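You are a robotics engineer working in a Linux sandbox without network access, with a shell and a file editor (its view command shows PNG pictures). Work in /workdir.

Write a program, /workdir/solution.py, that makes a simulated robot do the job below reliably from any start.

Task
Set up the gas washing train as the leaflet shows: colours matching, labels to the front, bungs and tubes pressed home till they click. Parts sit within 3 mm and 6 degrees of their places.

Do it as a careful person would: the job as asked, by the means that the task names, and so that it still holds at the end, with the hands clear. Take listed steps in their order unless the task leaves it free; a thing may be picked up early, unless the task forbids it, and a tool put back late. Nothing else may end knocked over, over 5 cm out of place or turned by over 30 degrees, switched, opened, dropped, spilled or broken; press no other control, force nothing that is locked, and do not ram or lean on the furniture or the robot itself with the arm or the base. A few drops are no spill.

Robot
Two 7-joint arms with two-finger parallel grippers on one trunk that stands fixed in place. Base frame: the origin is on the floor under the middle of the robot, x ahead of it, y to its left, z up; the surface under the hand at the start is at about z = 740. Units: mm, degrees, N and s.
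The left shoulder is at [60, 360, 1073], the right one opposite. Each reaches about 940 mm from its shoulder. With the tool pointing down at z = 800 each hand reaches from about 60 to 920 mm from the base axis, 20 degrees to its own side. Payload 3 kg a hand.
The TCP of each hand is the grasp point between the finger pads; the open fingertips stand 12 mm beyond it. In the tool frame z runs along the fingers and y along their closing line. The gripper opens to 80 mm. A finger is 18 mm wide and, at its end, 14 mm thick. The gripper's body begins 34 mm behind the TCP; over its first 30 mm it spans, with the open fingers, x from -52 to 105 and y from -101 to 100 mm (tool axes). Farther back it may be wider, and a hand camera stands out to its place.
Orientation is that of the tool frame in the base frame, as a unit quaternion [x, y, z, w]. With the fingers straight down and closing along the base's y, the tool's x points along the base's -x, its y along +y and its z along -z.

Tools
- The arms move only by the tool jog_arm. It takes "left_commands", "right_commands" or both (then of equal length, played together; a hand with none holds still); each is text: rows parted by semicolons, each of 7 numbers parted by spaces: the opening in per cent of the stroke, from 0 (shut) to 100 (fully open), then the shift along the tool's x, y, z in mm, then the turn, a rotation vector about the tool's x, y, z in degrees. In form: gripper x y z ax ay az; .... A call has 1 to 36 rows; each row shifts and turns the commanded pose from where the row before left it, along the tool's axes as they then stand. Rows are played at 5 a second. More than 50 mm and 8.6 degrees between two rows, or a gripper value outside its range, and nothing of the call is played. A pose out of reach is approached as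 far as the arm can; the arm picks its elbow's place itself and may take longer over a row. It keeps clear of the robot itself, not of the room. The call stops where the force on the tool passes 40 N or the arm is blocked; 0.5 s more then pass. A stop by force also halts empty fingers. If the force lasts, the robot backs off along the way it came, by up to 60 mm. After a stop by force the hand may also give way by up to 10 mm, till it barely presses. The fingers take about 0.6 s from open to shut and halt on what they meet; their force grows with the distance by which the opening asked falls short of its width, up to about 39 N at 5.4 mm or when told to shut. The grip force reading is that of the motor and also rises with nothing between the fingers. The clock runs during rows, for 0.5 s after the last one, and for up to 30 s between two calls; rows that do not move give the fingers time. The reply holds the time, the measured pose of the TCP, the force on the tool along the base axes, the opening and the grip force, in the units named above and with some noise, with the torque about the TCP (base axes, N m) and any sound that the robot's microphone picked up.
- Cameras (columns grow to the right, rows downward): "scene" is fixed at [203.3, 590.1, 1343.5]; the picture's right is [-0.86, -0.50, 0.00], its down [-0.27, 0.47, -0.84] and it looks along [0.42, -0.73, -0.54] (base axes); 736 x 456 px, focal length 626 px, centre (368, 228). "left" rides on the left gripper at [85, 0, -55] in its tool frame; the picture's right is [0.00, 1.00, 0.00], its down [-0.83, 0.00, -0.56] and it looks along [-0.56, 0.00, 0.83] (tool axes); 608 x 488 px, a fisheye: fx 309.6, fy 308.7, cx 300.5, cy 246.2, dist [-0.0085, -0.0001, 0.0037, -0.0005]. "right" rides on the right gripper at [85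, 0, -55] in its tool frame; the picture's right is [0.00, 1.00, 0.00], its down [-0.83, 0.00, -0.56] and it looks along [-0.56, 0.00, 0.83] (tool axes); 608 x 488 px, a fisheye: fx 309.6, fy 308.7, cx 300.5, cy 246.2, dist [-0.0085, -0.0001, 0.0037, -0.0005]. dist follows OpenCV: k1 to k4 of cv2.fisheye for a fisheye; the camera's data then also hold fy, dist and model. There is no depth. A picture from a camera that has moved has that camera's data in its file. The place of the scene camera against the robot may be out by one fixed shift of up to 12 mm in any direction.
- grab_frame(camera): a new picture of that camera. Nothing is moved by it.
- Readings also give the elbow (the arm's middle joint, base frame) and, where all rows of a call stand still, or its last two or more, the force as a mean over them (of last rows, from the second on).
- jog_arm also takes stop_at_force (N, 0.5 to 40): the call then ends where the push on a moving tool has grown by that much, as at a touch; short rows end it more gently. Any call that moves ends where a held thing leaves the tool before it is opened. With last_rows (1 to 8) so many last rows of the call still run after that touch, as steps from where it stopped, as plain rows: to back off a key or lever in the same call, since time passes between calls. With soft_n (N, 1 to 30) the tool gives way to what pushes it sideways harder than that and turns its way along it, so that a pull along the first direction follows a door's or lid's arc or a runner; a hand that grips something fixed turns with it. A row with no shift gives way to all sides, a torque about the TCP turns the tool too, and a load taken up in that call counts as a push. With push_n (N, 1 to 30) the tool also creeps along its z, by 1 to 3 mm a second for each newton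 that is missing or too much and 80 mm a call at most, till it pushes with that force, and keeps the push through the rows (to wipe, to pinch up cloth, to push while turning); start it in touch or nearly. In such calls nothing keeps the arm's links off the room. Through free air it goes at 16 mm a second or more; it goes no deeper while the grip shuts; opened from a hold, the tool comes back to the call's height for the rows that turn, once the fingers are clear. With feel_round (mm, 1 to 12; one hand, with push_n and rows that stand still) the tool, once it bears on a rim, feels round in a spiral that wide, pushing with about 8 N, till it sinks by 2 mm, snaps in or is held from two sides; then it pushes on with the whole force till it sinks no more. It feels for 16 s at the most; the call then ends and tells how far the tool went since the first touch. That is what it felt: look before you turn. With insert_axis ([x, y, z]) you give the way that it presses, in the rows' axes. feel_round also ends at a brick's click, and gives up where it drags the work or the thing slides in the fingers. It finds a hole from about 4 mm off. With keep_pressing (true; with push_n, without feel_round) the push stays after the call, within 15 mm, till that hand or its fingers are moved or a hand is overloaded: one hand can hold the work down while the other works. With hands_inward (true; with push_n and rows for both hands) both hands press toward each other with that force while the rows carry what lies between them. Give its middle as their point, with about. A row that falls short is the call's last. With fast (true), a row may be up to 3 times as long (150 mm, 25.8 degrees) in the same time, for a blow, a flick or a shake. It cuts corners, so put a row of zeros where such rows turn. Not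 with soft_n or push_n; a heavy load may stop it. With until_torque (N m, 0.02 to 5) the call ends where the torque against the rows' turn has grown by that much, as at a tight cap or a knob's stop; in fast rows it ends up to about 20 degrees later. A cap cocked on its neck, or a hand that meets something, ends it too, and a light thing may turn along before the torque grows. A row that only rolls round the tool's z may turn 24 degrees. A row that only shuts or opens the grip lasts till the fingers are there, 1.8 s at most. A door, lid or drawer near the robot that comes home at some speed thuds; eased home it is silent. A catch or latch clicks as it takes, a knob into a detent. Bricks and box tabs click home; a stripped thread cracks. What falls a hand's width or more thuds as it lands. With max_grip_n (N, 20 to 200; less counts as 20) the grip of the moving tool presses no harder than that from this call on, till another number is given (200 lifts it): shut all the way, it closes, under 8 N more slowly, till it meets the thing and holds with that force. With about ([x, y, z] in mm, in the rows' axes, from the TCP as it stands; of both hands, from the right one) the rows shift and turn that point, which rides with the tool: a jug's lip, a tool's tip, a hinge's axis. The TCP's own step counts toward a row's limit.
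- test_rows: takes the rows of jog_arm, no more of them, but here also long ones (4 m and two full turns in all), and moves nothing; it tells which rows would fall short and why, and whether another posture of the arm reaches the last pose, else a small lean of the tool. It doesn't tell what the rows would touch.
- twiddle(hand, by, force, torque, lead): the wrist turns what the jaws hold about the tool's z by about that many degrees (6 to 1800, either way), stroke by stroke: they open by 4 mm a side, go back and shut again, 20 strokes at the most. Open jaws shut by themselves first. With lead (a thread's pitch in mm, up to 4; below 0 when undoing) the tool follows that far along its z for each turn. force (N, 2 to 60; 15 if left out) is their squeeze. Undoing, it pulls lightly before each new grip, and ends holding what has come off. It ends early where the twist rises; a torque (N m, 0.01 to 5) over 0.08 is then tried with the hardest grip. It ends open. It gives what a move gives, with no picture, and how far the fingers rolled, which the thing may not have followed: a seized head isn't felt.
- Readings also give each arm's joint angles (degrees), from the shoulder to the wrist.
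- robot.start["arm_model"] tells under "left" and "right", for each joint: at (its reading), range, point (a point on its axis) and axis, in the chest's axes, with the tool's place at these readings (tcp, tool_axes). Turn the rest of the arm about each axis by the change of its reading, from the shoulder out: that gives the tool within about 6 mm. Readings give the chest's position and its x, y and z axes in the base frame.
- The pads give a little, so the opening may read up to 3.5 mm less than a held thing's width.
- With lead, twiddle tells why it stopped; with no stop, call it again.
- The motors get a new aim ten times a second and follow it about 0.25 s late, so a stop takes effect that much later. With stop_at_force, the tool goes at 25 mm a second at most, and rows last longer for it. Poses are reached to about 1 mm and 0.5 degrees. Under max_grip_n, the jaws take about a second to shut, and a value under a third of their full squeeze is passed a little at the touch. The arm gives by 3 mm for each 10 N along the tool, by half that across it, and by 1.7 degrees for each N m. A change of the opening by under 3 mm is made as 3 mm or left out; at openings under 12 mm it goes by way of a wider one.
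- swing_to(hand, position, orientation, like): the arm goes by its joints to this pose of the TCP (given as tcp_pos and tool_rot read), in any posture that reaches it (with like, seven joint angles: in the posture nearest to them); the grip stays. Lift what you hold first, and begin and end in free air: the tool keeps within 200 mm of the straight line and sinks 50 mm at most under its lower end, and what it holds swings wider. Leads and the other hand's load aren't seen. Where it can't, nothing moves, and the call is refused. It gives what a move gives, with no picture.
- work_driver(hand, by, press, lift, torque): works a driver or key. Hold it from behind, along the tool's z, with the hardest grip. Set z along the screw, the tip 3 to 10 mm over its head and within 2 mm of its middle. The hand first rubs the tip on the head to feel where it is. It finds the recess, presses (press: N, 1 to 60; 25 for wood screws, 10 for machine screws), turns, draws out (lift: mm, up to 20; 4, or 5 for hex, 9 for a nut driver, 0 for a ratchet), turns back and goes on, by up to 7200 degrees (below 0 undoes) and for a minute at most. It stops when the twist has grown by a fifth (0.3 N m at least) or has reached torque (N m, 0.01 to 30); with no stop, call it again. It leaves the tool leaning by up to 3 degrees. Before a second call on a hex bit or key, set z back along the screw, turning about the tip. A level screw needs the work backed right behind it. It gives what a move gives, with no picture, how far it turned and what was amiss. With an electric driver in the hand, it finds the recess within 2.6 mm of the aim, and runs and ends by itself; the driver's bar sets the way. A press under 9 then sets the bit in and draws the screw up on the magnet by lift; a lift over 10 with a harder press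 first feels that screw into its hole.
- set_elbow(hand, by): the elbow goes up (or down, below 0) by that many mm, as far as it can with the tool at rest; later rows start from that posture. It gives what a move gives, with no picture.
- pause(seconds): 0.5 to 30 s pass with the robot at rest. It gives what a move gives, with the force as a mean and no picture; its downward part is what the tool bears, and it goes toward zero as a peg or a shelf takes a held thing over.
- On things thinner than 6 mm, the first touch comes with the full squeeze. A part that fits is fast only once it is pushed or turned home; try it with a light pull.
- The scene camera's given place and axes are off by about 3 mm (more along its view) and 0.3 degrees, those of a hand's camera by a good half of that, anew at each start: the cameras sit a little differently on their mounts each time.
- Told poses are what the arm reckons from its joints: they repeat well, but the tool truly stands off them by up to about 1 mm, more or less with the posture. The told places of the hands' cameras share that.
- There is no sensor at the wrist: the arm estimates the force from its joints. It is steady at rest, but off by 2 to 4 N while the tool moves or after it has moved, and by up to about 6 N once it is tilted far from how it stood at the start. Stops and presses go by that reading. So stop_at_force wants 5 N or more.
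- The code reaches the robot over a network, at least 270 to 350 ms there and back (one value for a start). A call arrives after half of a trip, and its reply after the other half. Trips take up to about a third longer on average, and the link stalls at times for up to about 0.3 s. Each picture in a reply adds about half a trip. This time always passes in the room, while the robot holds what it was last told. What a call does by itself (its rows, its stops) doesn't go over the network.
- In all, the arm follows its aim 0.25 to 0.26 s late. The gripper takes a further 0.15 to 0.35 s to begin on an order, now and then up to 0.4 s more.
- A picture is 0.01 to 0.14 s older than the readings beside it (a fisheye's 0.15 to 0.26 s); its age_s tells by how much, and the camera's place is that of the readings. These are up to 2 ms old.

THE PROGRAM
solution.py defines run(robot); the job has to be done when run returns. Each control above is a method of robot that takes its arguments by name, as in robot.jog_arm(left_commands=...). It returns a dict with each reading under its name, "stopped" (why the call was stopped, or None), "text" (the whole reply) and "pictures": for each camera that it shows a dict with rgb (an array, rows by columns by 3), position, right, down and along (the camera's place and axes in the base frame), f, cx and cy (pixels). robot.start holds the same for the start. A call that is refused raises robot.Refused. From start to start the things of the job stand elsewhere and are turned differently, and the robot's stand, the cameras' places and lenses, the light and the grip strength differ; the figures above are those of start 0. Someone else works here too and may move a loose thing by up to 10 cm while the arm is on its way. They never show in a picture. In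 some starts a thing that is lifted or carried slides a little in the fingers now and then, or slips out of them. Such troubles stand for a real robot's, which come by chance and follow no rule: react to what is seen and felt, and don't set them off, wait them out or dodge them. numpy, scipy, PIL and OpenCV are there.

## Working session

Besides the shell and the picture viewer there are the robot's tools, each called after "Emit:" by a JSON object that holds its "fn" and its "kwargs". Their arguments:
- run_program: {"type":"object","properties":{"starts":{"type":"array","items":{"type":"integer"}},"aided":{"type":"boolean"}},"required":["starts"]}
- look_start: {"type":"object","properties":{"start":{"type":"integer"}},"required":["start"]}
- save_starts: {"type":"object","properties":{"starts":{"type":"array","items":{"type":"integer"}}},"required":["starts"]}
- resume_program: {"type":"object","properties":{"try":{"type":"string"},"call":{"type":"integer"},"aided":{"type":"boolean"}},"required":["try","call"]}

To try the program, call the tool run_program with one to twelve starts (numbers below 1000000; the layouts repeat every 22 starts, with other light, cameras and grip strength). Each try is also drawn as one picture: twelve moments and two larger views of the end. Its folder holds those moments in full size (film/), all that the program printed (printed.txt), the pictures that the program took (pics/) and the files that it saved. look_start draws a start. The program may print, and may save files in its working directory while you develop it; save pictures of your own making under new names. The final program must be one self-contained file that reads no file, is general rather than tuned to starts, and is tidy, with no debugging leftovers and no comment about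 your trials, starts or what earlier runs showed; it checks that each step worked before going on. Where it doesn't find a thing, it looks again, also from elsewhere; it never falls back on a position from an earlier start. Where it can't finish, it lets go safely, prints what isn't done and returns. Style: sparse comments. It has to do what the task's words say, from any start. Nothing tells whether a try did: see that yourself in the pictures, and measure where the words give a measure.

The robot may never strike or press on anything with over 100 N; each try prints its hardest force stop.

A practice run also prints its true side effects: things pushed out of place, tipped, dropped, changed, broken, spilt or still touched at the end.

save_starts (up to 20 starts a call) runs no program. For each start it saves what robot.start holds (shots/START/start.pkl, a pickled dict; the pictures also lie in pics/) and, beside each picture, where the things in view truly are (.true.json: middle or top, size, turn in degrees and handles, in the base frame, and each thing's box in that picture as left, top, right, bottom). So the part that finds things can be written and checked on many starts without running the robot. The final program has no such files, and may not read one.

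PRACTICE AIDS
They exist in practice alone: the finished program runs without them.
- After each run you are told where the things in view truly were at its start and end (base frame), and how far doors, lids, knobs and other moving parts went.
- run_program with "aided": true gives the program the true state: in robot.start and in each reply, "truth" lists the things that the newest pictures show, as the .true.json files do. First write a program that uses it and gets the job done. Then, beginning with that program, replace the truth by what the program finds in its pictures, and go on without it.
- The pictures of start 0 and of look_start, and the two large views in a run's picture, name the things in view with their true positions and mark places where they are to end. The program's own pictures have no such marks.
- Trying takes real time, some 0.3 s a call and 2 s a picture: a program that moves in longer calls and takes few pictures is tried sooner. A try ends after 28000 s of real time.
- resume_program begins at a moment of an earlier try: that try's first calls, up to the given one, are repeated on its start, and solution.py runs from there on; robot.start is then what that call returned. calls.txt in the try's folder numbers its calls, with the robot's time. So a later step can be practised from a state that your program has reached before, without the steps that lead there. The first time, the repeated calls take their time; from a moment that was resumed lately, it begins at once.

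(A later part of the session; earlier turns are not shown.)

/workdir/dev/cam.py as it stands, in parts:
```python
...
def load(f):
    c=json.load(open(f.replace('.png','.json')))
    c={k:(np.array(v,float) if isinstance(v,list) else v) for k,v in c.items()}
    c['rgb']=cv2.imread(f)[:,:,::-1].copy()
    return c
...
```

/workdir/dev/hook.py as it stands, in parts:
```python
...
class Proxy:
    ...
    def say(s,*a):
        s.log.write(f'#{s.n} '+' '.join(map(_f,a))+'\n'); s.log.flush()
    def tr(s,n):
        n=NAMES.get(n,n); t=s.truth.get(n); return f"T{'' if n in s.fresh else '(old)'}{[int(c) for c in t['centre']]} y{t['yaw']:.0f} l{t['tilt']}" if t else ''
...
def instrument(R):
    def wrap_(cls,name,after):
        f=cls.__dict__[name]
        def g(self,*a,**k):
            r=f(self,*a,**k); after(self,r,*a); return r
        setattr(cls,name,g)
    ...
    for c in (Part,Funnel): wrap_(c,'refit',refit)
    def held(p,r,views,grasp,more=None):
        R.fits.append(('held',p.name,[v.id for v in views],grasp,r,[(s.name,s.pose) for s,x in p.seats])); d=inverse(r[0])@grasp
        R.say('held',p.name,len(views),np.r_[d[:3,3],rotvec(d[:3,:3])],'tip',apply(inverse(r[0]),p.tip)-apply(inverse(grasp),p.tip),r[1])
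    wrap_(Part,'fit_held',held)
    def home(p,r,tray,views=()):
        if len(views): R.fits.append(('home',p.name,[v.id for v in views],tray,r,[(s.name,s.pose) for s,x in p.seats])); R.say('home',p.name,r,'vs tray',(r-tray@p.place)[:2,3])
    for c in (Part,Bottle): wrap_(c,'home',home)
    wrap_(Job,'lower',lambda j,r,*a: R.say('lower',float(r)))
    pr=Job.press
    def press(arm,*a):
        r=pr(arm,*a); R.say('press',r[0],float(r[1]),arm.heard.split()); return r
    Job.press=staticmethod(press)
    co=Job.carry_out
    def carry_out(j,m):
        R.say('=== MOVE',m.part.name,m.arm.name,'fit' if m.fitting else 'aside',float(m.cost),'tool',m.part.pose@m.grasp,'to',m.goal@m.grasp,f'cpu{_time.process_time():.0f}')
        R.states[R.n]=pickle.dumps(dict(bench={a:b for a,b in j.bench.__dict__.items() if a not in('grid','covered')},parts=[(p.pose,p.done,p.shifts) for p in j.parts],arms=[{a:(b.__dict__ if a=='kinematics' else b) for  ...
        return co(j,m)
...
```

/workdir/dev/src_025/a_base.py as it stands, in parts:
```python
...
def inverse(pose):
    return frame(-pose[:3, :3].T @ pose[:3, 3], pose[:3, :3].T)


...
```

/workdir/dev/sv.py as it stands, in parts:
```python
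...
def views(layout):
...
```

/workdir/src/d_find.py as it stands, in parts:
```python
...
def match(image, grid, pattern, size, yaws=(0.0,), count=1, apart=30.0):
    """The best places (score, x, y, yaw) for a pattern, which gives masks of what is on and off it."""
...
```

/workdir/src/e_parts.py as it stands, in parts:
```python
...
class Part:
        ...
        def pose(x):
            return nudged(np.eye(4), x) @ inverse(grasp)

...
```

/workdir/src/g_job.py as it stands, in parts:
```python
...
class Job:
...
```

```bash
cd /workdir && for f in dev/sv.py dev/st.py dev/t9.py dev/t12.py dev/fall.py dev/t41.py dev/t42.py dev/collect.py dev/stop.py; do echo "## $f"; cat $f; done; ls runs | tail -30; ls dev/cache | wc -l; df -h . | tail -1
```

```text
## dev/sv.py
import pickle, glob, sys, json
sys.path.insert(0,'/workdir'); sys.path.insert(0,'/workdir/dev')
import numpy as np, cv2
from mont import mont
def survey(layout):
    f=glob.glob(f'/workdir/runs/01[01]_start{22+layout}/survey.pkl')[0]
    return pickle.load(open(f,'rb'))
import os
def src(*names):
    import glob
    g={}
    for f in sorted(glob.glob('/workdir/src/*.py')):
        exec(compile(open(f).read(),f,'exec'),g)
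    return g
G=src(); globals().update({k:v for k,v in G.items() if not k.startswith('__')})
def told_pose(picture):
    u, _, vt = np.linalg.svd(np.array([picture["right"], picture["down"], picture["along"]], float).T)
    return frame(picture["position"], u @ vt)
def views(layout):
    st,out,truth=survey(layout)
    for f in glob.glob(f'/workdir/shots/{layout}/pics/*.true.json'):
        for t in json.load(open(f))['things']: truth.setdefault(t['name'],t)
    res=[]
    for h in HANDS:
        pics=[o for o in out if o[0]==h]
        cf=f'/workdir/dev/cache/m{layout}{h}.npy'
        if not os.path.exists(cf): np.save(cf,calibrate_mount([o[1] for o in pics[:3]],pics[0][3]))
        m=np.load(cf)
        p0=frame(st[h+'_tcp_pos'],Rotation.from_quat(st[h+'_tool_rot']).as_matrix())
        tm=inverse(p0)@told_pose(st['pictures'][h])
        bal=white_balance([o[1] for o in pics[:2]])
        res+=[View(o[1],told_pose(o[1])@inverse(tm)@m,o[3],bal,h) for o in pics]
    return res,truth
def bgr(rgb,gain=1.3): return np.clip(rgb[:,:,::-1]*gain,0,255).astype(np.uint8).copy()
def draw(v,lines,centre=None,half=70,k=4,gain=1.3):
    pts=np.concatenate([l[2][0] for l in lines]); px=v.project(pts)
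    c=(px.min(0)+px.max(0))/2 if centre is None else centre
    M=np.array([[k,0,half*k-k*c[0]],[0,k,half*k-k*c[1]]],float)
    im=cv2.warpAffine(bgr(v.rgb,gain),M,(2*half*k,2*half*k),flags=cv2.INTER_CUBIC)
    for p in px: cv2.circle(im,tuple(((p-c+half)*k*16).astype(int)),20,(255,0,255),-1,cv2.LINE_AA,4)
    return im
## dev/st.py
import sys,pickle,glob; sys.path.insert(0,'/workdir/dev')
from sv import *
np.set_printoptions(precision=1,suppress=True,linewidth=150)
def state(run,n):
    S=pickle.loads(pickle.load(open(glob.glob(f'/workdir/runs/{run}*')[0]+'/states.pkl','rb'))[n])
    b=Bench.__new__(Bench); b.__dict__=S['bench']; parts=parts_list()
    for p,s in zip(parts,S['parts']): p.pose,p.done,p.shifts=s
    arms=[]
    for d in S['arms']:
        a=Arm.__new__(Arm); a.__dict__=dict(d,readings=S['readings']); k=Kinematics.__new__(Kinematics); k.__dict__=a.kinematics; a.kinematics=k; arms.append(a)
    return Planner(arms,b,parts)
## dev/t9.py
import sys,time,pickle; sys.path.insert(0,'dev')
from sv import *
NAMES={'red bottle':'generator bottle','blue bottle':'wash bottle','yellow bottle':'trap bottle'}
def true_pose(n,T):
    t=T[NAMES.get(n,n)]; c=np.array(t['centre'],float)
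    if 'bottle' in n: return upright(*(c-42*Z),t['yaw'])
    if 'bung' in n: return upright(*(c+13*Z),t['yaw'])
    if 'link' in n: return upright(*(c+51*Z),t['yaw'])
    if 'drying' in n: return upright(*(c-22*Z),t['yaw'])
if __name__=='__main__':
  E={}
  for l in map(int,sys.argv[1:]):
    vs,T=views(l); t0=time.time(); b=Bench(vs); line=f'{l:2d}'; parts=parts_list()
    for p in parts:
        p.pose=pose=p.find(vs,b)
        if pose is None: line+=f' | {p.name} NONE {getattr(p,"dbg","")}'; continue
        if 'funnel' in p.name:
            t=T[p.name]; pass
        else:
            tp=true_pose(p.name,T); e=np.r_[(pose-tp)[:2,3],wrap(bearing(pose[:,0])-bearing(tp[:,0]))]
            E.setdefault(type(p).__name__,[]).append(e)
            pass
            if np.abs(e[:2]).max()>2.5 or abs(e[2])>5: line+=f" | {p.name} {e.round(1)}"
    b.note_clutter(vs,parts)
    line+=' clutter '+' '.join(f'{c[1][2]:.0f}' for c in b.clutter)
    pickle.dump((b.__dict__,[p.pose for p in parts]),open(f'dev/cache/w{l}.pkl','wb'))
    print(line,f't{time.time()-t0:.0f}',flush=True)
  for k,e in E.items(): print(k,'med',np.median(e,0).round(2),'mad',(1.48*np.median(np.abs(e-np.median(e,0)),0)).round(2))
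## dev/t12.py
import sys,time,pickle; sys.path.insert(0,'dev')
from sv import *
class FakeArm:
    def __init__(s,st,name):
        s.name=name; s.side=1 if name=='left' else -1
        s.kinematics=Kinematics(st['arm_model'][name],frame(st['chest position'],np.array(st['chest axes']).T))
        s.pose=s.aim=frame((370,s.side*340,1050),tool_rotation(0))
def world(l):
    st=pickle.load(open(f'shots/{l}/start.pkl','rb'))
    d,poses=pickle.load(open(f'dev/cache/w{l}.pkl','rb')); b=Bench.__new__(Bench); b.__dict__=d
    parts=parts_list()
    for p,q in zip(parts,poses): p.pose=q
    arms=[FakeArm(st,h) for h in HANDS]
    return Planner(arms,b,parts)
def desc(T):
    y,t=yaw_and_tilt(T[:3,:3]); return f'{y:.0f}/{np.linalg.norm(t):.0f}'
def short(p): return (p.colour[0]+type(p).__name__[:2]) if not p.round else type(p).__name__[:3]
def do(m):
    s=f' {m.arm.name[0].upper()}{m.cost:.1f}' if m.fitting else f' <{short(m.part)} {m.arm.name[0].upper()}{m.cost:.0f} {desc(m.part.pose@m.grasp)}{' s%.0f w%.0f'%(np.degrees(np.arcsin(abs(m.grasp[2,1]))),m.width) if m.part.round else ''}>{m.goal[0,3]:.0f},{m.goal[1,3]:.0f}>'
    if m.fitting and (m.cost>6 or isinstance(m.part,Funnel)): s+=f'[{desc(m.part.pose@m.grasp)}>{desc(m.goal@m.grasp)}]'
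    m.part.pose=m.part.home(P.bench.tray) if m.fitting else m.goal; m.part.done=m.fitting; m.part.shifts+=1; m.part.fallen=isinstance(m.part,(Link,DryingTube))
    return s
if __name__=='__main__':
  for l in map(int,sys.argv[1:]):
    P=world(l); line=f'{l:2d}'; t0=time.time()
    for p in P.parts[1:]:
        for k in range(3):
            m=P.early_move(p) if not p.shifts else None
            if not m: break
            line+=do(m)
    line+=' |'
    for p in P.parts+P.parts:
        if p.done: continue
        for k in range(4):
            m=P.next_move(p)
            if m is None: break
            line+=do(m)
            if p.done: break
        if not p.done: line+=f' **{p.name}**'
    print(line,f't{time.time()-t0:.0f}',flush=True)
## dev/fall.py
import sys,re,json; sys.path.insert(0,'/workdir/dev')
from rp import *
from st import state
NAMES={'red bottle':'generator bottle','blue bottle':'wash bottle','yellow bottle':'trap bottle'}
def samples(kind='',runs='025'):
    for d in sorted(glob.glob(f'/workdir/runs/{runs}*')):
        r=None; drops={}
        for l in open(d+'/log.txt'):
            m=re.match(r'#\d+ DROP (.*) \[(\S+) (\S+) (\S+) ',l)
            if m: drops[m[1]]=np.array([float(m[k]) for k in (2,3,4)])
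            m=re.match(r'#\d+ CLOSE (.*) (\[\d+, \d+\]) T\S*?(\[.*?\]) y(\S+) l(\S+)',l)
            if m and kind in m[1]:
                r=r or Run(d.split('/')[-1])
                yield dict(run=r,id=d[-2:],name=m[1],close=json.loads(m[2]),centre=np.array(json.loads(m[3]),float),yaw=float(m[4]),tilt=float(m[5]),drop=drops.get(m[1]))
def tag(im,t): cv2.putText(im,t,(3,14),0,0.45,(255,255,255),1,cv2.LINE_AA); return im
def sheet(ims,n,f='view/m.png'):
    ims=ims+[ims[0]*0]*(-len(ims)%n); cv2.imwrite('/workdir/'+f,np.vstack([np.hstack(ims[i:i+n]) for i in range(0,len(ims),n)]))
def old_samples():
    for run,name,after in (('022_start51','yellow bottle',97),('023_start58','yellow bottle',197),('024_start62','yellow bottle',106),('024_start65','blue link tube',244),('024_start65','drying tube',572)):
        r=Run(run); sv=[s for s in surveys(r) if r.V[s[0]]['pic']['n']>after][0]
        t=[r.V[i]['truth'].get(NAMES.get(name,name)) for i in sv]; t=[x for x in t if x][-1]
        yield dict(run=r,id=run[-2:],name=name,close=None,centre=np.array(t['centre'],float),yaw=t['yaw'],tilt=t['tilt'],drop=np.array(t['centre'],float),survey=sv)
def survey_of(s):
    if 'survey' not in s:
        r=s['run']; first=min(json.loads(m) [0] for m in re.findall(r'CLOSE .* (\[\d+, \d+\]) T',open(r.dir+'/log.txt').read())); s['survey']=list(range(first-14,first))
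    return [s['run'].view(i) for i in s['survey']]
def scene(s):
    """bench solids and the other parts (from the truth where they stand upright)"""
    r=s['run']; vs=survey_of(s); S=pickle.load(open(r.dir+'/states.pkl','rb')); n0=r.V[s['survey'][0]]['pic']['n']
    P=state(r.dir.split('/')[-1],max(n for n in S if n<n0)); T={}
    for v in vs: T.update(v.truth)
    part=[p for p in P.parts if p.name==s['name']][0]; part.pose=None
    for p in P.parts:
        t=T.get(NAMES.get(p.name,p.name))
        if p is part or t is None or isinstance(p,Funnel): continue
        c=np.array(t['centre'],float)
        p.pose=None if t['tilt']>10 else upright(*(c+{Bottle:-42,Bung:13,Link:51,DryingTube:-22}[type(p)]*Z),t['yaw'])
    return P,part,vs
MID={'Bottle':42*Z,'Bung':-13*Z,'Link':-51*Z,'DryingTube':22*Z}
def wire(v,part,pose,half,k):
    pts=np.vstack(part_points(part,pose))[:,:3]; c=apply(pose,MID[type(part).__name__]); im=crop(v,c,half,k); c=v.project([c])[0]
    for p in v.project(pts): cv2.circle(im,tuple(((p-c+half)*k*16).astype(int)),20,(255,0,255),-1,cv2.LINE_AA,4)
    return im
## dev/t41.py
import sys,time,os; sys.path.insert(0,'/workdir/dev')
from fall import *
from t12 import desc
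def found(s,fresh=False):
    f=f"/workdir/dev/cache/f{s['id']}{s['name'].replace(' ','')}.pkl"
    if fresh or not os.path.exists(f):
        P,part,vs=scene(s); solids=P.solids(None,part); part.last_seen=s['centre'] if s['drop'] is None else s['drop']
        pose,score=part.likeliest(vs,solids); p0,s0=pose,score
        if s['close'] and pose is not None: pose,score=part.refit_fallen([s['run'].view(i) for i in s['close']],solids,pose)
        part.pose=pose
        pickle.dump((dict(P.bench.__dict__),[p.pose for p in P.parts],p0,s0,score),open(f,'wb'))
    r=s['run']; S=pickle.load(open(r.dir+'/states.pkl','rb')); P=state(r.dir.split('/')[-1],min(S)); b,poses,p0,s0,score=pickle.load(open(f,'rb')); P.bench.__dict__=b; P.fixed=P.bench.solids()
    for p,q in zip(P.parts,poses): p.pose=q
    return P,[p for p in P.parts if p.name==s['name']][0],s0,score
if __name__=='__main__':
 for kind in sys.argv[1:]:
  for s in list(samples(kind))+[s for s in old_samples() if kind in s['name']]:
    if s['tilt']==0 and s['centre'][2] in (782,753): continue
    P,part,s0,score=found(s); t=time.time()
    if part.pose is None: print(s['id'],s['name'],'NONE'); continue
    m=MID[type(part).__name__]; o=f"{s['id']} {s['name'][:8]:8s} l{s['tilt']:<4.0f}{s0:.2f} {score:.2f} d{np.round(apply(part.pose,m)-s['centre']).astype(int).tolist()} l{lean(part.pose):<4.0f} up{part.pose[2,1]:+.0f}"
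    part.fallen=True; part.shifts=0
    for p in P.parts[:P.parts.index(part)]: p.pose=P.bench.tray@p.place; p.done=True
    for k in range(4):
        mv=P.next_move(part)
        if mv is None: o+=' **none'; break
        o+=f" | {'' if mv.part is part else mv.part.name}{mv.arm.name[0].upper()}{mv.cost:.0f} w{mv.width:.0f} {desc(mv.part.pose@mv.grasp)}>{desc(mv.goal@(mv.part.swivelled(mv.grasp[None])[0] if mv.fitting else mv.grasp))} {'FIT' if mv.fitting else 'l%.0f'%lean(mv.goal)}"
        if mv.fitting: break
        q=mv.part; q.pose=mv.goal; q.shifts+=1
        if isinstance(q,Bung):
            R=frame(q.pose[:3,3],pointing(q.pose[:3,2])); q.pose=upright(*R[:2,3],TABLE,bearing(R[:,2]))@q.lies[int(lean(R)>50)]
        q.fallen=lean(q.pose)>15 and not isinstance(q,Funnel)
    print(o,f't{time.time()-t:.0f}',flush=True)
## dev/t42.py
import sys; sys.path.insert(0,'/workdir/dev')
from t41 import *
def case(id,kind):
    s=[s for s in list(samples(kind))+[s for s in old_samples() if kind in s['name']] if s['id']==id][0]
    P,part,_,_=found(s); part.fallen=True; part.shifts=0
    for p in P.parts[:P.parts.index(part)]: p.pose=P.bench.tray@p.place; p.done=True
    return P,part
def why(P,part,pose,fitting,shifts,rows=None):
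    g,w,c=part.grasp_table(fitting); ok=aloft(pose[None],g)[0] if rows is None else rows
    rows=np.flatnonzero(ok); tools=pose@g[rows]; print(' aloft',len(rows))
    tb=np.array([clearance([],t[None],hand_points(x+8))[0] for t,x in zip(tools,w[rows])]); print(' table ok',(tb>=0).sum())
    for arm in P.arms:
        so=P.solids(arm,part); cl=np.array([clearance(so,t[None],hand_points(x+8))[0] for t,x in zip(tools,w[rows])]); ac=P.arm_cost(arm,tools,so); ik=arm.kinematics.solve(tools)[1]
        sc=P.station_cost(arm,part,tools,w[rows]+8,shifts)
        print(' ',arm.name,'clear',(cl>0).sum(),cl.max().round(1),'ik',np.isfinite(ik).sum(),'arm',np.isfinite(ac).sum(),'both',((cl>0)&np.isfinite(ac)).sum(),'station',np.isfinite(sc).sum(),sc.min().round(1))
    ok=ok.copy(); ok[rows[tb<0]]=False
    return ok
if __name__=='__main__':
  for id,kind in (('70','blue link'),('73','blue link'),('70','drying'),('79','red bung')):
    P,part=case(id,kind); print(id,kind,'tray',P.bench.tray[:2,3],'rack',P.bench.rack[:2,3],bearing(P.bench.rack[:,0]),'leaflet',P.bench.leaflet[:2,3],'part',part.pose[:3,3],bearing(part.pose[:,2]))
    ok=why(P,part,part.pose,True,P.way_out(part)) if kind!='red bung' else None
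    if ok is not None: print(' home'); why(P,part,P.homes(part)[0],True,upward(part.hover),ok)
    print(' any'); why(P,part,part.pose,False,P.way_out(part)); print(' places',len(P.free_places(part)[0]))
## dev/collect.py

def _work(j):
    st=j.arms[0].robot.start; seed=int(st['left_tcp_pos'][0]*10+st['right_tcp_pos'][1]*10); RNG.seed(seed)
    j.begin(); j.search=lambda: None
    kind=RNG.random()<0.45
    names=['blue link tube','yellow link tube','drying tube'] if kind else ['blue bottle','yellow bottle','red bung','blue bung','yellow bung']
    DROPS.update({n:0 for n in names})
    if not kind: DROPS['yellow bottle']=70; DROPS['blue bottle']=RNG.choice([0,30])
    lost=[]
    for part in j.parts:
        if part.name=='thistle funnel' or not kind and isinstance(part,Tube): continue
        for _ in range(3):
            if part.done or part.pose is None: break
            move=j.planner.next_move(part)
            if not move: break
            j.carry_out(move)
        if part.pose is None:
            lost.append(part)
            t=R.truth.get(NAMES.get(part.name,part.name)); j.planner.fixed.append(solid(t['centre'],(45,45,45),45))
    for arm in j.arms: j.clear_away(arm)
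    j.survey(0)
    j.planner.fixed=j.bench.solids()
    for part in lost:
        c=np.array(R.truth[NAMES.get(part.name,part.name)]['centre'],float)
        arm=j.arms[int(c[1]<0)]
        with contextlib.suppress(Trouble):
            j.park(a for a in j.arms if a is not arm)
            vs=j.look(arm,frame((c[0],c[1],max(c[2]+105,905)),tool_rotation(0)))
            R.say('CLOSE',part.name,[v.id for v in vs],R.tr(part.name))
    j.park(j.arms)
Job.work=_work
## dev/stop.py

_co=Job.carry_out
_left=[int(globals().get('MOVES',1))]
class _Stop(Exception): pass
def _co2(j,m):
    _co(j,m); _left[0]-=1
    if _left[0]<=0: raise _Stop()
Job.carry_out=_co2
Planner.early_move=lambda s,p: None
022_start50
022_start51
022_start52
022_start64
023_start53
023_start54
023_start55
023_start56
023_start57
023_start58
024_start59
024_start60
024_start61
024_start62
024_start63
024_start65
024_start67
024_start74
025_start66
025_start68
025_start69
025_start70
025_start71
025_start72
025_start73
025_start75
025_start76
025_start77
025_start78
025_start79
100
/dev/vda        252G  4.5G   77G   6% /
```

```bash
cd /workdir && python3 - <<'P'
s=open('dev/hook.py').read()
s=s.replace("parts=[(p.pose,p.done,p.shifts) for p in j.parts]","parts=[(p.pose,p.done,p.shifts,p.fallen,p.last_seen) for p in j.parts]")
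s=s.replace("""    wrap_(Job,'lower',""","""    lo=Job.locate
    def locate(j,p,views,shift):
        b=p.pose
        try: return lo(j,p,views,shift)
        finally:
            if p.fallen: R.fits.append(('fallen',p.name,[v.id for v in views],b,p.pose)); R.say('locate',p.name,len(views),b,p.pose,R.tr(p.name))
    Job.locate=locate
    wrap_(Part,'likeliest',lambda p,r,views,solids: R.say('likeliest',p.name,[views[0].id,views[-1].id],r[0],float(r[1]),'usual',p.pose,R.tr(p.name)))
    wrap_(Job,'search',lambda j,r: R.say('search',' '.join(f"{p.name[:1]+p.name.split()[1][:2]}{'D' if p.done else '?' if p.pose is None else 'F' if p.fallen else '.'}" for p in j.parts)))
    wrap_(Job,'swivel',lambda j,r: R.say('swivel',j.held.arm.pose@inverse(j.held.grasp),R.tr(j.held.part.name)) if j.held.part.fallen else None)
    wrap_(Job,'lower',""")
open('dev/hook.py','w').write(s)
s=open('resume').read()
s=s.replace("p.pose,p.done,p.shifts=s","p.pose,p.done,p.shifts,p.fallen,p.last_seen=(s+(False,None))[:5]")
open('resume','w').write(s)
s=open('dev/st.py').read()
s=s.replace("p.pose,p.done,p.shifts=s","p.pose,p.done,p.shifts,p.fallen,p.last_seen=(s+(False,None))[:5]")
open('dev/st.py','w').write(s)
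P
./build dev/hook.py; export OMP_NUM_THREADS=1 OPENBLAS_NUM_THREADS=1; (python3 dev/t9.py $(seq 0 21) > /tmp/t9.txt 2>&1; python3 dev/t12.py $(seq 0 21) > /tmp/t12.txt 2>&1) > /dev/null 2>&1 &
```

```text
2119 solution.py
```

Emit:
{"fn": "run_program", "kwargs": {"starts": [80,81,82,83], "aided": true}}

```text
start 80: the program ran to its end; ended at 834 s after 413 calls; force stops 0; side effects: none; picture: runs/026_start80/film.png
truly, at the start (base frame, mm): generator bottle middle [496.0, -20.0, 782.0], turned 0.0 degrees; wash bottle middle [437.0, 231.0, 782.0], turned 91.0 degrees; trap bottle middle [466.0, 127.0, 782.0], turned -118.0 degrees; red bung middle [554.0, 289.0, 753.0], turned -62.0 degrees; blue bung middle [561.0, -275.0, 753.0], turned 61.0 degrees; yellow bung middle [552.0, -127.0, 753.0], turned -120.0 degrees; blue link tube middle [748.0, 156.0, 805.0], turned -90.0 degrees; yellow link tube middle [747.0, -13.0, 805.0], turned -90.0 degrees; thistle funnel middle [723.0, -185.0, 749.0], turned -5.0 degrees; drying tube middle [748.0, 236.0, 848.0], turned -90.0 degrees; tubing rack middle [747.0, 91.0, 783.0], turned -90.0 degrees; leaflet middle [928.0, 84.0, 873.0], turned -98.0 degrees
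truly, at the end (base frame, mm): generator bottle middle [585.0, 151.0, 788.0], turned -90.0 degrees; wash bottle middle [585.0, 61.0, 788.0], turned -91.0 degrees; trap bottle middle [586.0, -30.0, 788.0], turned -90.0 degrees; red bung middle [585.0, 151.0, 831.0], turned -90.0 degrees; blue bung middle [585.0, 61.0, 831.0], turned -90.0 degrees; yellow bung middle [586.0, -30.0, 831.0], turned -91.0 degrees; blue link tube middle [585.0, 100.0, 823.0], turned -90.0 degrees; yellow link tube middle [585.0, 10.0, 823.0], turned -90.0 degrees; thistle funnel middle [585.0, 151.0, 844.0], turned -59.0 degrees; drying tube middle [585.0, -41.0, 866.0], turned -135.0 degrees; sodium ball middle [599.0, 500.0, 763.0], turned -90.0 degrees; chloride ball middle [599.0, 560.0, 772.0], turned -90.0 degrees; chloride ball middle [661.0, 500.0, 772.0], turned -90.0 degrees

start 81: the program ran to its end; ended at 867 s after 429 calls; force stops 0; side effects: none; picture: runs/026_start81/film.png
truly, at the start (base frame, mm): generator bottle middle [399.0, -197.0, 782.0], turned -121.0 degrees; wash bottle middle [680.0, 332.0, 782.0], turned -162.0 degrees; trap bottle middle [740.0, 257.0, 782.0], turned 97.0 degrees; red bung middle [609.0, 258.0, 753.0], turned -65.0 degrees; blue bung middle [609.0, -247.0, 753.0], turned -68.0 degrees; yellow bung middle [526.0, -174.0, 753.0], turned 32.0 degrees; blue link tube middle [735.0, 75.0, 805.0], turned -90.0 degrees; yellow link tube middle [735.0, -94.0, 805.0], turned -90.0 degrees; thistle funnel middle [733.0, -268.0, 750.0], turned -29.0 degrees; drying tube middle [735.0, 155.0, 848.0], turned -90.0 degrees; sodium ball middle [599.0, 450.0, 763.0], turned -90.0 degrees; chloride ball middle [661.0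, 450.0, 772.0], turned -90.0 degrees; tubing rack middle [735.0, 10.0, 783.0], turned -90.0 degrees; chloride ball middle [599.0, 510.0, 772.0], turned -90.0 degrees; thumb nut middle [760.0, 446.0, 755.0], turned 90.0 degrees; sodium ball middle [661.0, 510.0, 763.0], turned -90.0 degrees
truly, at the end (base frame, mm): generator bottle middle [585.0, 101.0, 788.0], turned -90.0 degrees; wash bottle middle [586.0, 11.0, 788.0], turned -90.0 degrees; trap bottle middle [586.0, -80.0, 788.0], turned -90.0 degrees; red bung middle [585.0, 101.0, 831.0], turned -90.0 degrees; blue bung middle [586.0, 11.0, 831.0], turned -92.0 degrees; yellow bung middle [586.0, -80.0, 831.0], turned -90.0 degrees; blue link tube middle [585.0, 50.0, 823.0], turned -90.0 degrees; yellow link tube middle [585.0, -40.0, 823.0], turned -90.0 degrees; thistle funnel middle [585.0, 101.0, 844.0], turned -74.0 degrees; drying tube middle [586.0, -91.0, 866.0], turned -165.0 degrees; sodium ball middle [599.0, 450.0, 763.0], turned -90.0 degrees; chloride ball middle [599.0, 510.0, 772.0], turned -90.0 degrees; chloride ball middle [661.0, 450.0, 772.0], turned -90.0 degrees; peg board middle [630.0, 510.0, 751.0], turned -90.0 degrees; sodium ball middle [599.0, 570.0, 763.0], turned -90.0 degrees; sodium ball middle [661.0, 510.0, 763.0], turned -90.0 degrees

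start 82: the program ran to its end; ended at 958 s after 466 calls; force stops 0; side effects: none; picture: runs/026_start82/film.png
truly, at the start (base frame, mm): generator bottle middle [542.0, 137.0, 782.0], turned -146.0 degrees; wash bottle middle [864.0, 249.0, 782.0], turned -72.0 degrees; trap bottle middle [518.0, 280.0, 782.0], turned -179.0 degrees; red bung middle [700.0, 156.0, 753.0], turned -85.0 degrees; blue bung middle [590.0, -208.0, 753.0], turned 73.0 degrees; yellow bung middle [609.0, -113.0, 753.0], turned -126.0 degrees; blue link tube middle [778.0, 129.0, 805.0], turned -88.0 degrees; yellow link tube middle [783.0, -40.0, 805.0], turned -88.0 degrees; thistle funnel middle [873.0, -60.0, 749.0], turned 163.0 degrees; drying tube middle [775.0, 210.0, 848.0], turned -88.0 degrees; sodium ball middle [649.0, 500.0, 763.0], turned -90.0 degrees; chloride ball middle [711.0, 500.0, 772.0], turned -90.0 degrees; chloride ball middle [649.0, 560.0, 772.0], turned -90.0 degrees; tubing rack middle [780.0, 65.0, 783.0], turned -88.0 degrees; sodium ball middle [711.0, 560.0, 763.0], turned -90.0 degrees; peg board middle [680.0, 560.0, 751.0], turned -90.0 degrees
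truly, at the end (base frame, mm): generator bottle middle [636.0, 151.0, 788.0], turned -90.0 degrees; wash bottle middle [635.0, 61.0, 788.0], turned -90.0 degrees; trap bottle middle [636.0, -29.0, 788.0], turned -90.0 degrees; red bung middle [636.0, 151.0, 831.0], turned -90.0 degrees; blue bung middle [635.0, 61.0, 831.0], turned -91.0 degrees; yellow bung middle [636.0, -29.0, 831.0], turned -88.0 degrees; blue link tube middle [636.0, 100.0, 823.0], turned -90.0 degrees; yellow link tube middle [635.0, 10.0, 823.0], turned -89.0 degrees; thistle funnel middle [636.0, 151.0, 844.0], turned -50.0 degrees; drying tube middle [636.0, -40.0, 866.0], turned 150.0 degrees; sodium ball middle [649.0, 500.0, 763.0], turned -90.0 degrees; chloride ball middle [649.0, 560.0, 772.0], turned -90.0 degrees

start 83: the program ran to its end; ended at 1050 s after 498 calls; force stops 0; side effects: none; picture: runs/026_start83/film.png
truly, at the start (base frame, mm): generator bottle middle [508.0, -17.0, 782.0], turned -12.0 degrees; wash bottle middle [684.0, 412.0, 782.0], turned 34.0 degrees; trap bottle middle [469.0, 150.0, 782.0], turned -107.0 degrees; red bung middle [615.0, 282.0, 753.0], turned -153.0 degrees; blue bung middle [748.0, -160.0, 753.0], turned -122.0 degrees; yellow bung middle [612.0, -134.0, 753.0], turned -111.0 degrees; blue link tube middle [785.0, 125.0, 805.0], turned -90.0 degrees; yellow link tube middle [785.0, -44.0, 805.0], turned -90.0 degrees; thistle funnel middle [859.0, 87.0, 752.0], turned -133.0 degrees; drying tube middle [785.0, 205.0, 848.0], turned -90.0 degrees; sodium ball middle [649.0, 500.0, 763.0], turned -90.0 degrees; chloride ball middle [711.0, 500.0, 772.0], turned -90.0 degrees; chloride ball middle [649.0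, 560.0, 772.0], turned -90.0 degrees; peg board middle [680.0, 560.0, 751.0], turned -90.0 degrees; tubing rack middle [785.0, 60.0, 783.0], turned -90.0 degrees; sodium ball middle [711.0, 560.0, 763.0], turned -90.0 degrees
truly, at the end (base frame, mm): generator bottle middle [635.0, 151.0, 788.0], turned -90.0 degrees; wash bottle middle [636.0, 61.0, 788.0], turned -90.0 degrees; trap bottle middle [636.0, -29.0, 788.0], turned -90.0 degrees; red bung middle [635.0, 151.0, 831.0], turned -91.0 degrees; blue bung middle [636.0, 61.0, 831.0], turned -90.0 degrees; yellow bung middle [636.0, -29.0, 831.0], turned -90.0 degrees; blue link tube middle [635.0, 100.0, 823.0], turned -90.0 degrees; yellow link tube middle [635.0, 10.0, 823.0], turned -90.0 degrees; thistle funnel middle [635.0, 151.0, 844.0], turned -12.0 degrees; drying tube middle [636.0, -40.0, 866.0], turned -136.0 degrees; sodium ball middle [649.0, 500.0, 763.0], turned -90.0 degrees; chloride ball middle [649.0, 560.0, 772.0], turned -90.0 degrees
```

```bash
cd /workdir; ./ov 026; cat runs/026*/printed.txt | head; cat /tmp/t9.txt /tmp/t12.txt
```

```text
== 026_start80 |36 rbo 0 |60 bbo> -1 |82 bbo 13 -0 |112 ybo 14 -0 |141 rbu 1 PT |173 bbu 1 PT |210 ybu 1 PT |250 bli 2 1 PT |294 yli 1 1 PT |336 fun 2 PT |376 dry 2 PT

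== 026_start81 |36 rbo -0 |59 bbo 0 |87 ybo> 0 |108 ybo 0 |136 rbu 1 PT |167 bbu 10 1 PT |210 ybu 1 PT |245 bli 1 1 PT |290 yli 27 1 PT |332 fun> 11 |351 fun 1 PT |388 dry 2 PT

== 026_start82 |36 rbu> 1 |61 rbo 0 |83 bbo> 0 |104 bbo 0 |135 ybo 14 0 |162 rbu 1 PT |199 bbu 1 PT |236 ybu 1 PT |271 bli 27 1 PT |316 yli 28 1 PT |359 fun> -1 |380 fun 2 PT |416 dry 1 PT

== 026_start83 |36 rbo 0 |60 bbo> 9 |88 bbo 0 |113 ybo 14 -0 |143 rbu 11 1 PT |186 bbu 1 PT |221 ybu 1 PT |255 bli 1 1 PT |297 yli 28 1 PT |340 dry> 1 |362 fun> |368 fun> 2 |390 fun 1 PT |427 dry 31 30 31 31 2 PT

 0 clutter 65 45 155 45 45 t13
 1 clutter 65 45 45 25 45 t18
 2 clutter 65 55 55 t11
 3 clutter 65 15 155 55 55 t15
 4 clutter 55 55 45 55 35 t12
 5 clutter 65 55 55 t30
 6 clutter 65 55 55 45 t31
 7 clutter 65 55 155 45 35 t22
 8 clutter 55 55 45 45 35 t30
 9 | blue link tube [-0.6 -2.6 -1.6] clutter 65 55 55 t35
10 clutter 65 55 45 45 t19
11 clutter 65 55 155 45 t13
12 clutter 55 55 155 45 t12
13 | red bottle [-0.6  0.2  6.3] | yellow bottle [-1.5 -0.9 10.4] clutter 65 55 55 45 35 t17
14 clutter 65 65 55 45 155 t12
15 clutter 65 55 155 155 45 25 t12
16 clutter 65 15 45 45 t11
17 clutter 75 55 55 45 t14
18 | drying tube [-0.3  3.7  0.2] clutter 65 65 55 45 45 t14
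19 clutter 55 55 155 155 45 t17
20 clutter 65 65 55 45 t10
21 | red bottle [ -0.6  -0.3 -11.3] | yellow bottle [ 1.  -1.2  5. ] clutter 65 55 55 55 t8
Bottle med [-0.25 -0.12  0.23] mad [0.67 0.82 1.32]
Bung med [-0.09 -0.07 -0.01] mad [0.8  0.63 1.11]
Link med [ 0.08 -0.15  0.32] mad [1.   0.78 0.65]
DryingTube med [-0.05  0.14 -0.05] mad [0.79 1.12 0.41]
 0 | L0.2 L3.2 L3.2 L1.7 R1.5 R3.7 R1.2 R0.0 <Fun L3 -132/14 s30 w35>470,230> L0.6[-30/42>-165/43] L1.0 t51
 1 <Fun L6 -22/14 s60 w35>430,-250> | <rBo R8 175/30>650,-330> R0.0 L3.2 L5.8 R5.2 R1.5 R1.9 R1.2 R0.0 R0.9[30/42>135/43] L0.0 t63
 2 | <rBo R0 5/0>450,-10> L0.0 <Fun R1 48/0 s0 w31>430,110> L3.2 L3.8 L1.7 R1.5 R1.8 L4.7 R5.9 L0.5[-30/42>-150/43] L1.0 t175
 3 | R0.0 L3.2 R3.2 L1.5 R1.5 L1.6 L3.8 R1.2 R5.1[-110/42>115/43] L0.0 t189
 4 <Fun L3 -36/11 s45 w35>450,330> | R0.0 L4.9 <yBo R4 139/0>430,150> R3.2 L1.5 R1.5 L2.1 R1.3 R0.0 L0.3[-30/42>150/43] L0.0 t96
 5 <Fun L4 -17/0 s52 w35>550,310> | <rBo R1 -168/0>750,-310> R0.0 L3.2 R3.2 L1.5 R1.5 R1.5 L5.0 R3.3 L0.7[-30/42>-135/43] L1.0 t46
 6 <Fun L1 -52/0 s7 w31>430,-250> | L0.0 <bBo L4 162/0>790,330> L3.2 L3.2 L1.9 R1.5 L1.8 L3.7 R0.5 R1.1[0/42>120/43] L1.0 t63
 7 | R2.2 L3.2 L3.2 L1.9 R1.5 L1.9 R0.6 R0.0 R1.5[-84/42>150/43] L0.0 t49
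```

```bash
cd /workdir && ls -ld --time-style=full-iso runs/026*/log.txt runs/024*/log.txt | awk '{print $7,$9}'; W=900 ./ov 024_start74; grep -n "blue bung" runs/024_start74/log.txt | grep "^[0-9]*:#" | cut -c1-170 | head -20
```

```text
16:46:32.710431543 runs/024_start59/log.txt
16:50:27.325140125 runs/024_start60/log.txt
16:45:37.662434015 runs/024_start61/log.txt
17:03:57.126708112 runs/024_start62/log.txt
16:46:18.682432173 runs/024_start63/log.txt
16:51:31.742418113 runs/024_start65/log.txt
16:46:32.962431531 runs/024_start67/log.txt
16:46:18.222432193 runs/024_start74/log.txt
18:46:42.450107761 runs/026_start80/log.txt
18:47:37.034105310 runs/026_start81/log.txt
18:47:56.334586085 runs/026_start82/log.txt
18:50:25.678097736 runs/026_start83/log.txt
== 024_start74 |36 fun> 0 |58 rbo> 1 |82 rbo 0 |108 bbo -1 |138 ybo -0 |171 rbu 0 PT |211 bbu 1 PT |247 ybu 0 PT |279 bli 0 -0 PT |321 yli 26 -0 PT |365 fun 2 PT |405 dry 1 PT

249:#211 === MOVE blue bung right fit 1.51 tool [568.6 -186.6 768.0 y-63.6 l180.0] to [584.9 10.7 846.0 y-179.9 l180.0] cpu43
256:#217 refit blue bung 2 [570.4 -187.9 766.0 y22.1 l0.0] 0.76 1.00 T[570, -187, 753] y25 l0
261:#221 refit blue bung 3 [570.5 -188.1 766.0 y22.2 l0.0] 0.61 1.00 T[570, -187, 753] y25 l0
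273:#232 held blue bung 2 [-0.2, -0.1, 1.0, 0.1, -2.8, -8.0] tip [-0.3, -0.1, 1.0] 0.76
274:#232 home blue bung [583.9 10.5 844.0 y-89.9 l0.0] vs tray [-0.2, 0.6]
277:#234 held blue bung 1 [-0.0, -0.0, -0.4, -0.3, 2.4, 5.1] tip [0.1, 0.0, -0.4] 0.76
```

```bash
cd /workdir && cat dev/rp.py | head -40; cat > dev/t44.py <<'P'
import sys,re,glob,json,pickle,numpy as np
rows=[]
for d in sorted(glob.glob('runs/02[346-9]*')+glob.glob('runs/03*')):
    try: V,F=pickle.load(open(d+'/rec.pkl','rb'))
    except Exception: continue
    T={}
    for v in V: T.update(v['truth'])
    L=open(d+'/log.txt').read().split('=== MOVE')
    for b in L:
        m=re.match(r' (\w+ bung) \w+ fit',b)
        if not m or 'TROUBLE' in b: continue
        rf=re.findall(r'refit .* y(\S+) l\S+\] .* T\S*\[.*\] y(\S+) ',b); h=re.findall(r'held \w+ bung (\d) (\[.*?\])',b)
        if not rf or len(h)<2 or m[1] not in T: continue
        e0=(float(rf[-1][0])-float(rf[-1][1])+180)%360-180
        rows.append((d[5:],m[1],e0,json.loads(h[-2][1])[5],json.loads(h[-1][1])[5],T[m[1]]['yaw']+90,len(h)))
A=np.array([r[2:] for r in rows]); print(len(A),'std',A.std(0).round(2),'mean',A.mean(0).round(2))
for r in rows:
    if abs(r[5])>=2.5 or abs(r[3])>4 or abs(r[2])>2.5: print(r[0],r[1],np.round(r[2:],1))
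ok=A[:,4]==2; A=A[ok]
print('no adoption',(A[:,3]-A[:,1]).std(), 'lstsq',np.linalg.lstsq(A[:,1:3],A[:,3],rcond=None)[0]); print(np.corrcoef(A[:,:4].T).round(2))
P
python3 dev/t44.py
```

```text
import sys,pickle,glob; sys.path.insert(0,'/workdir/dev')
from sv import *
class Run:
    def __init__(s,name):
        s.dir=glob.glob(f'/workdir/runs/{name}*')[0]; s.V,s.fits=pickle.load(open(s.dir+'/rec.pkl','rb')); s.pics=sorted((f for f in glob.glob(s.dir+'/pics/*.png') if '/000_' not in f),key=lambda f:int(f.split('/')[-1].split('_')[0])); s.parts={p.name:p for p in parts_list()}
    def view(s,i,tool=False):
        d=s.V[i]; pic=dict(d['pic']); pic['rgb']=cv2.imread(s.pics[pic['k']])[:,:,::-1]
        v=View(pic,d['pose'],d['opening'],d['balance'],d['hand'],d['mount']); v.n=pic['n']; v.mount=d['mount']; v.truth=d['truth']
        return v.moved(d['mount']) if tool else v
    def of(s,kind,name=''): return [f for f in s.fits if f[0]==kind and name in f[1]]
def over(v,lines,half=110,k=2,gain=1.3,centre=None,reach=2):
    pts=np.concatenate([l[2][0] for l in lines]); px=v.project(pts)
    c=(px.min(0)+px.max(0))/2 if centre is None else np.array(centre)
    im=cv2.warpAffine(bgr(v.rgb*(0.6+0.4*v.free[...,None]),gain),np.array([[k,0,half*k-k*c[0]],[0,k,half*k-k*c[1]]],float),(int(2*half*k),)*2,flags=cv2.INTER_CUBIC)
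    for name,floor,o in lines:
        at,nrm,good,seen=find_edges(v,name,o,reach,floor); p0=v.project(o[0]); ok=good&(np.abs(((p0-at)*nrm).sum(1))<0.9)
        for p,g,sn in zip(p0,ok,seen): cv2.circle(im,tuple(((p-c+half)*k*16).astype(int)),16,(0,255,0) if g else (255,0,255) if sn else (90,90,90),-1,cv2.LINE_AA,4)
    return im
def surveys(r):
    """index lists of the survey views of a run"""
    z=[abs((d['pose']@inverse(d['mount']))[2,3]-990)<3 and lean(d['pose']@inverse(d['mount']))>178 and d['opening']>78 for d in r.V]
    out=[];i=0
    while i+14<=len(z):
        if all(z[i:i+14]): out.append(list(range(i,i+14))); i+=14
        else: i+=1
    return out
def crop(v,p,half=60,k=2.5,gain=1.3):
    c=v.project([p])[0]
    return cv2.warpAffine(bgr(v.rgb,gain),np.array([[k,0,half*k-k*c[0]],[0,k,half*k-k*c[1]]],float),(int(2*half*k),)*2,flags=cv2.INTER_CUBIC)
52 std [1.02 1.47 0.86 1.03 0.75] mean [-1.45 -1.47  0.48 -0.21  2.23]
023_start54 red bung [-1.6 -4.6 -0.1  2.   2. ]
023_start54 yellow bung [-4.6 -5.3  1.2 -1.   2. ]
024_start63 yellow bung [-3.  -2.9  0.6  0.   2. ]
024_start67 blue bung [-3.  -2.3 -0.6  1.   2. ]
024_start74 blue bung [-2.8 -8.   5.1 -5.   2. ]
026_start81 blue bung [-3.1 -0.9  0.8 -2.   4. ]
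026_start81 yellow bung [-3.2 -2.7  0.6  0.   2. ]
no adoption 1.3858431873674737 lstsq [ 0.01073434 -0.61406892]
[[ 1.    0.7  -0.15  0.13]
 [ 0.7   1.   -0.5   0.41]
 [-0.15 -0.5   1.   -0.61]
 [ 0.13  0.41 -0.61  1.  ]]
```

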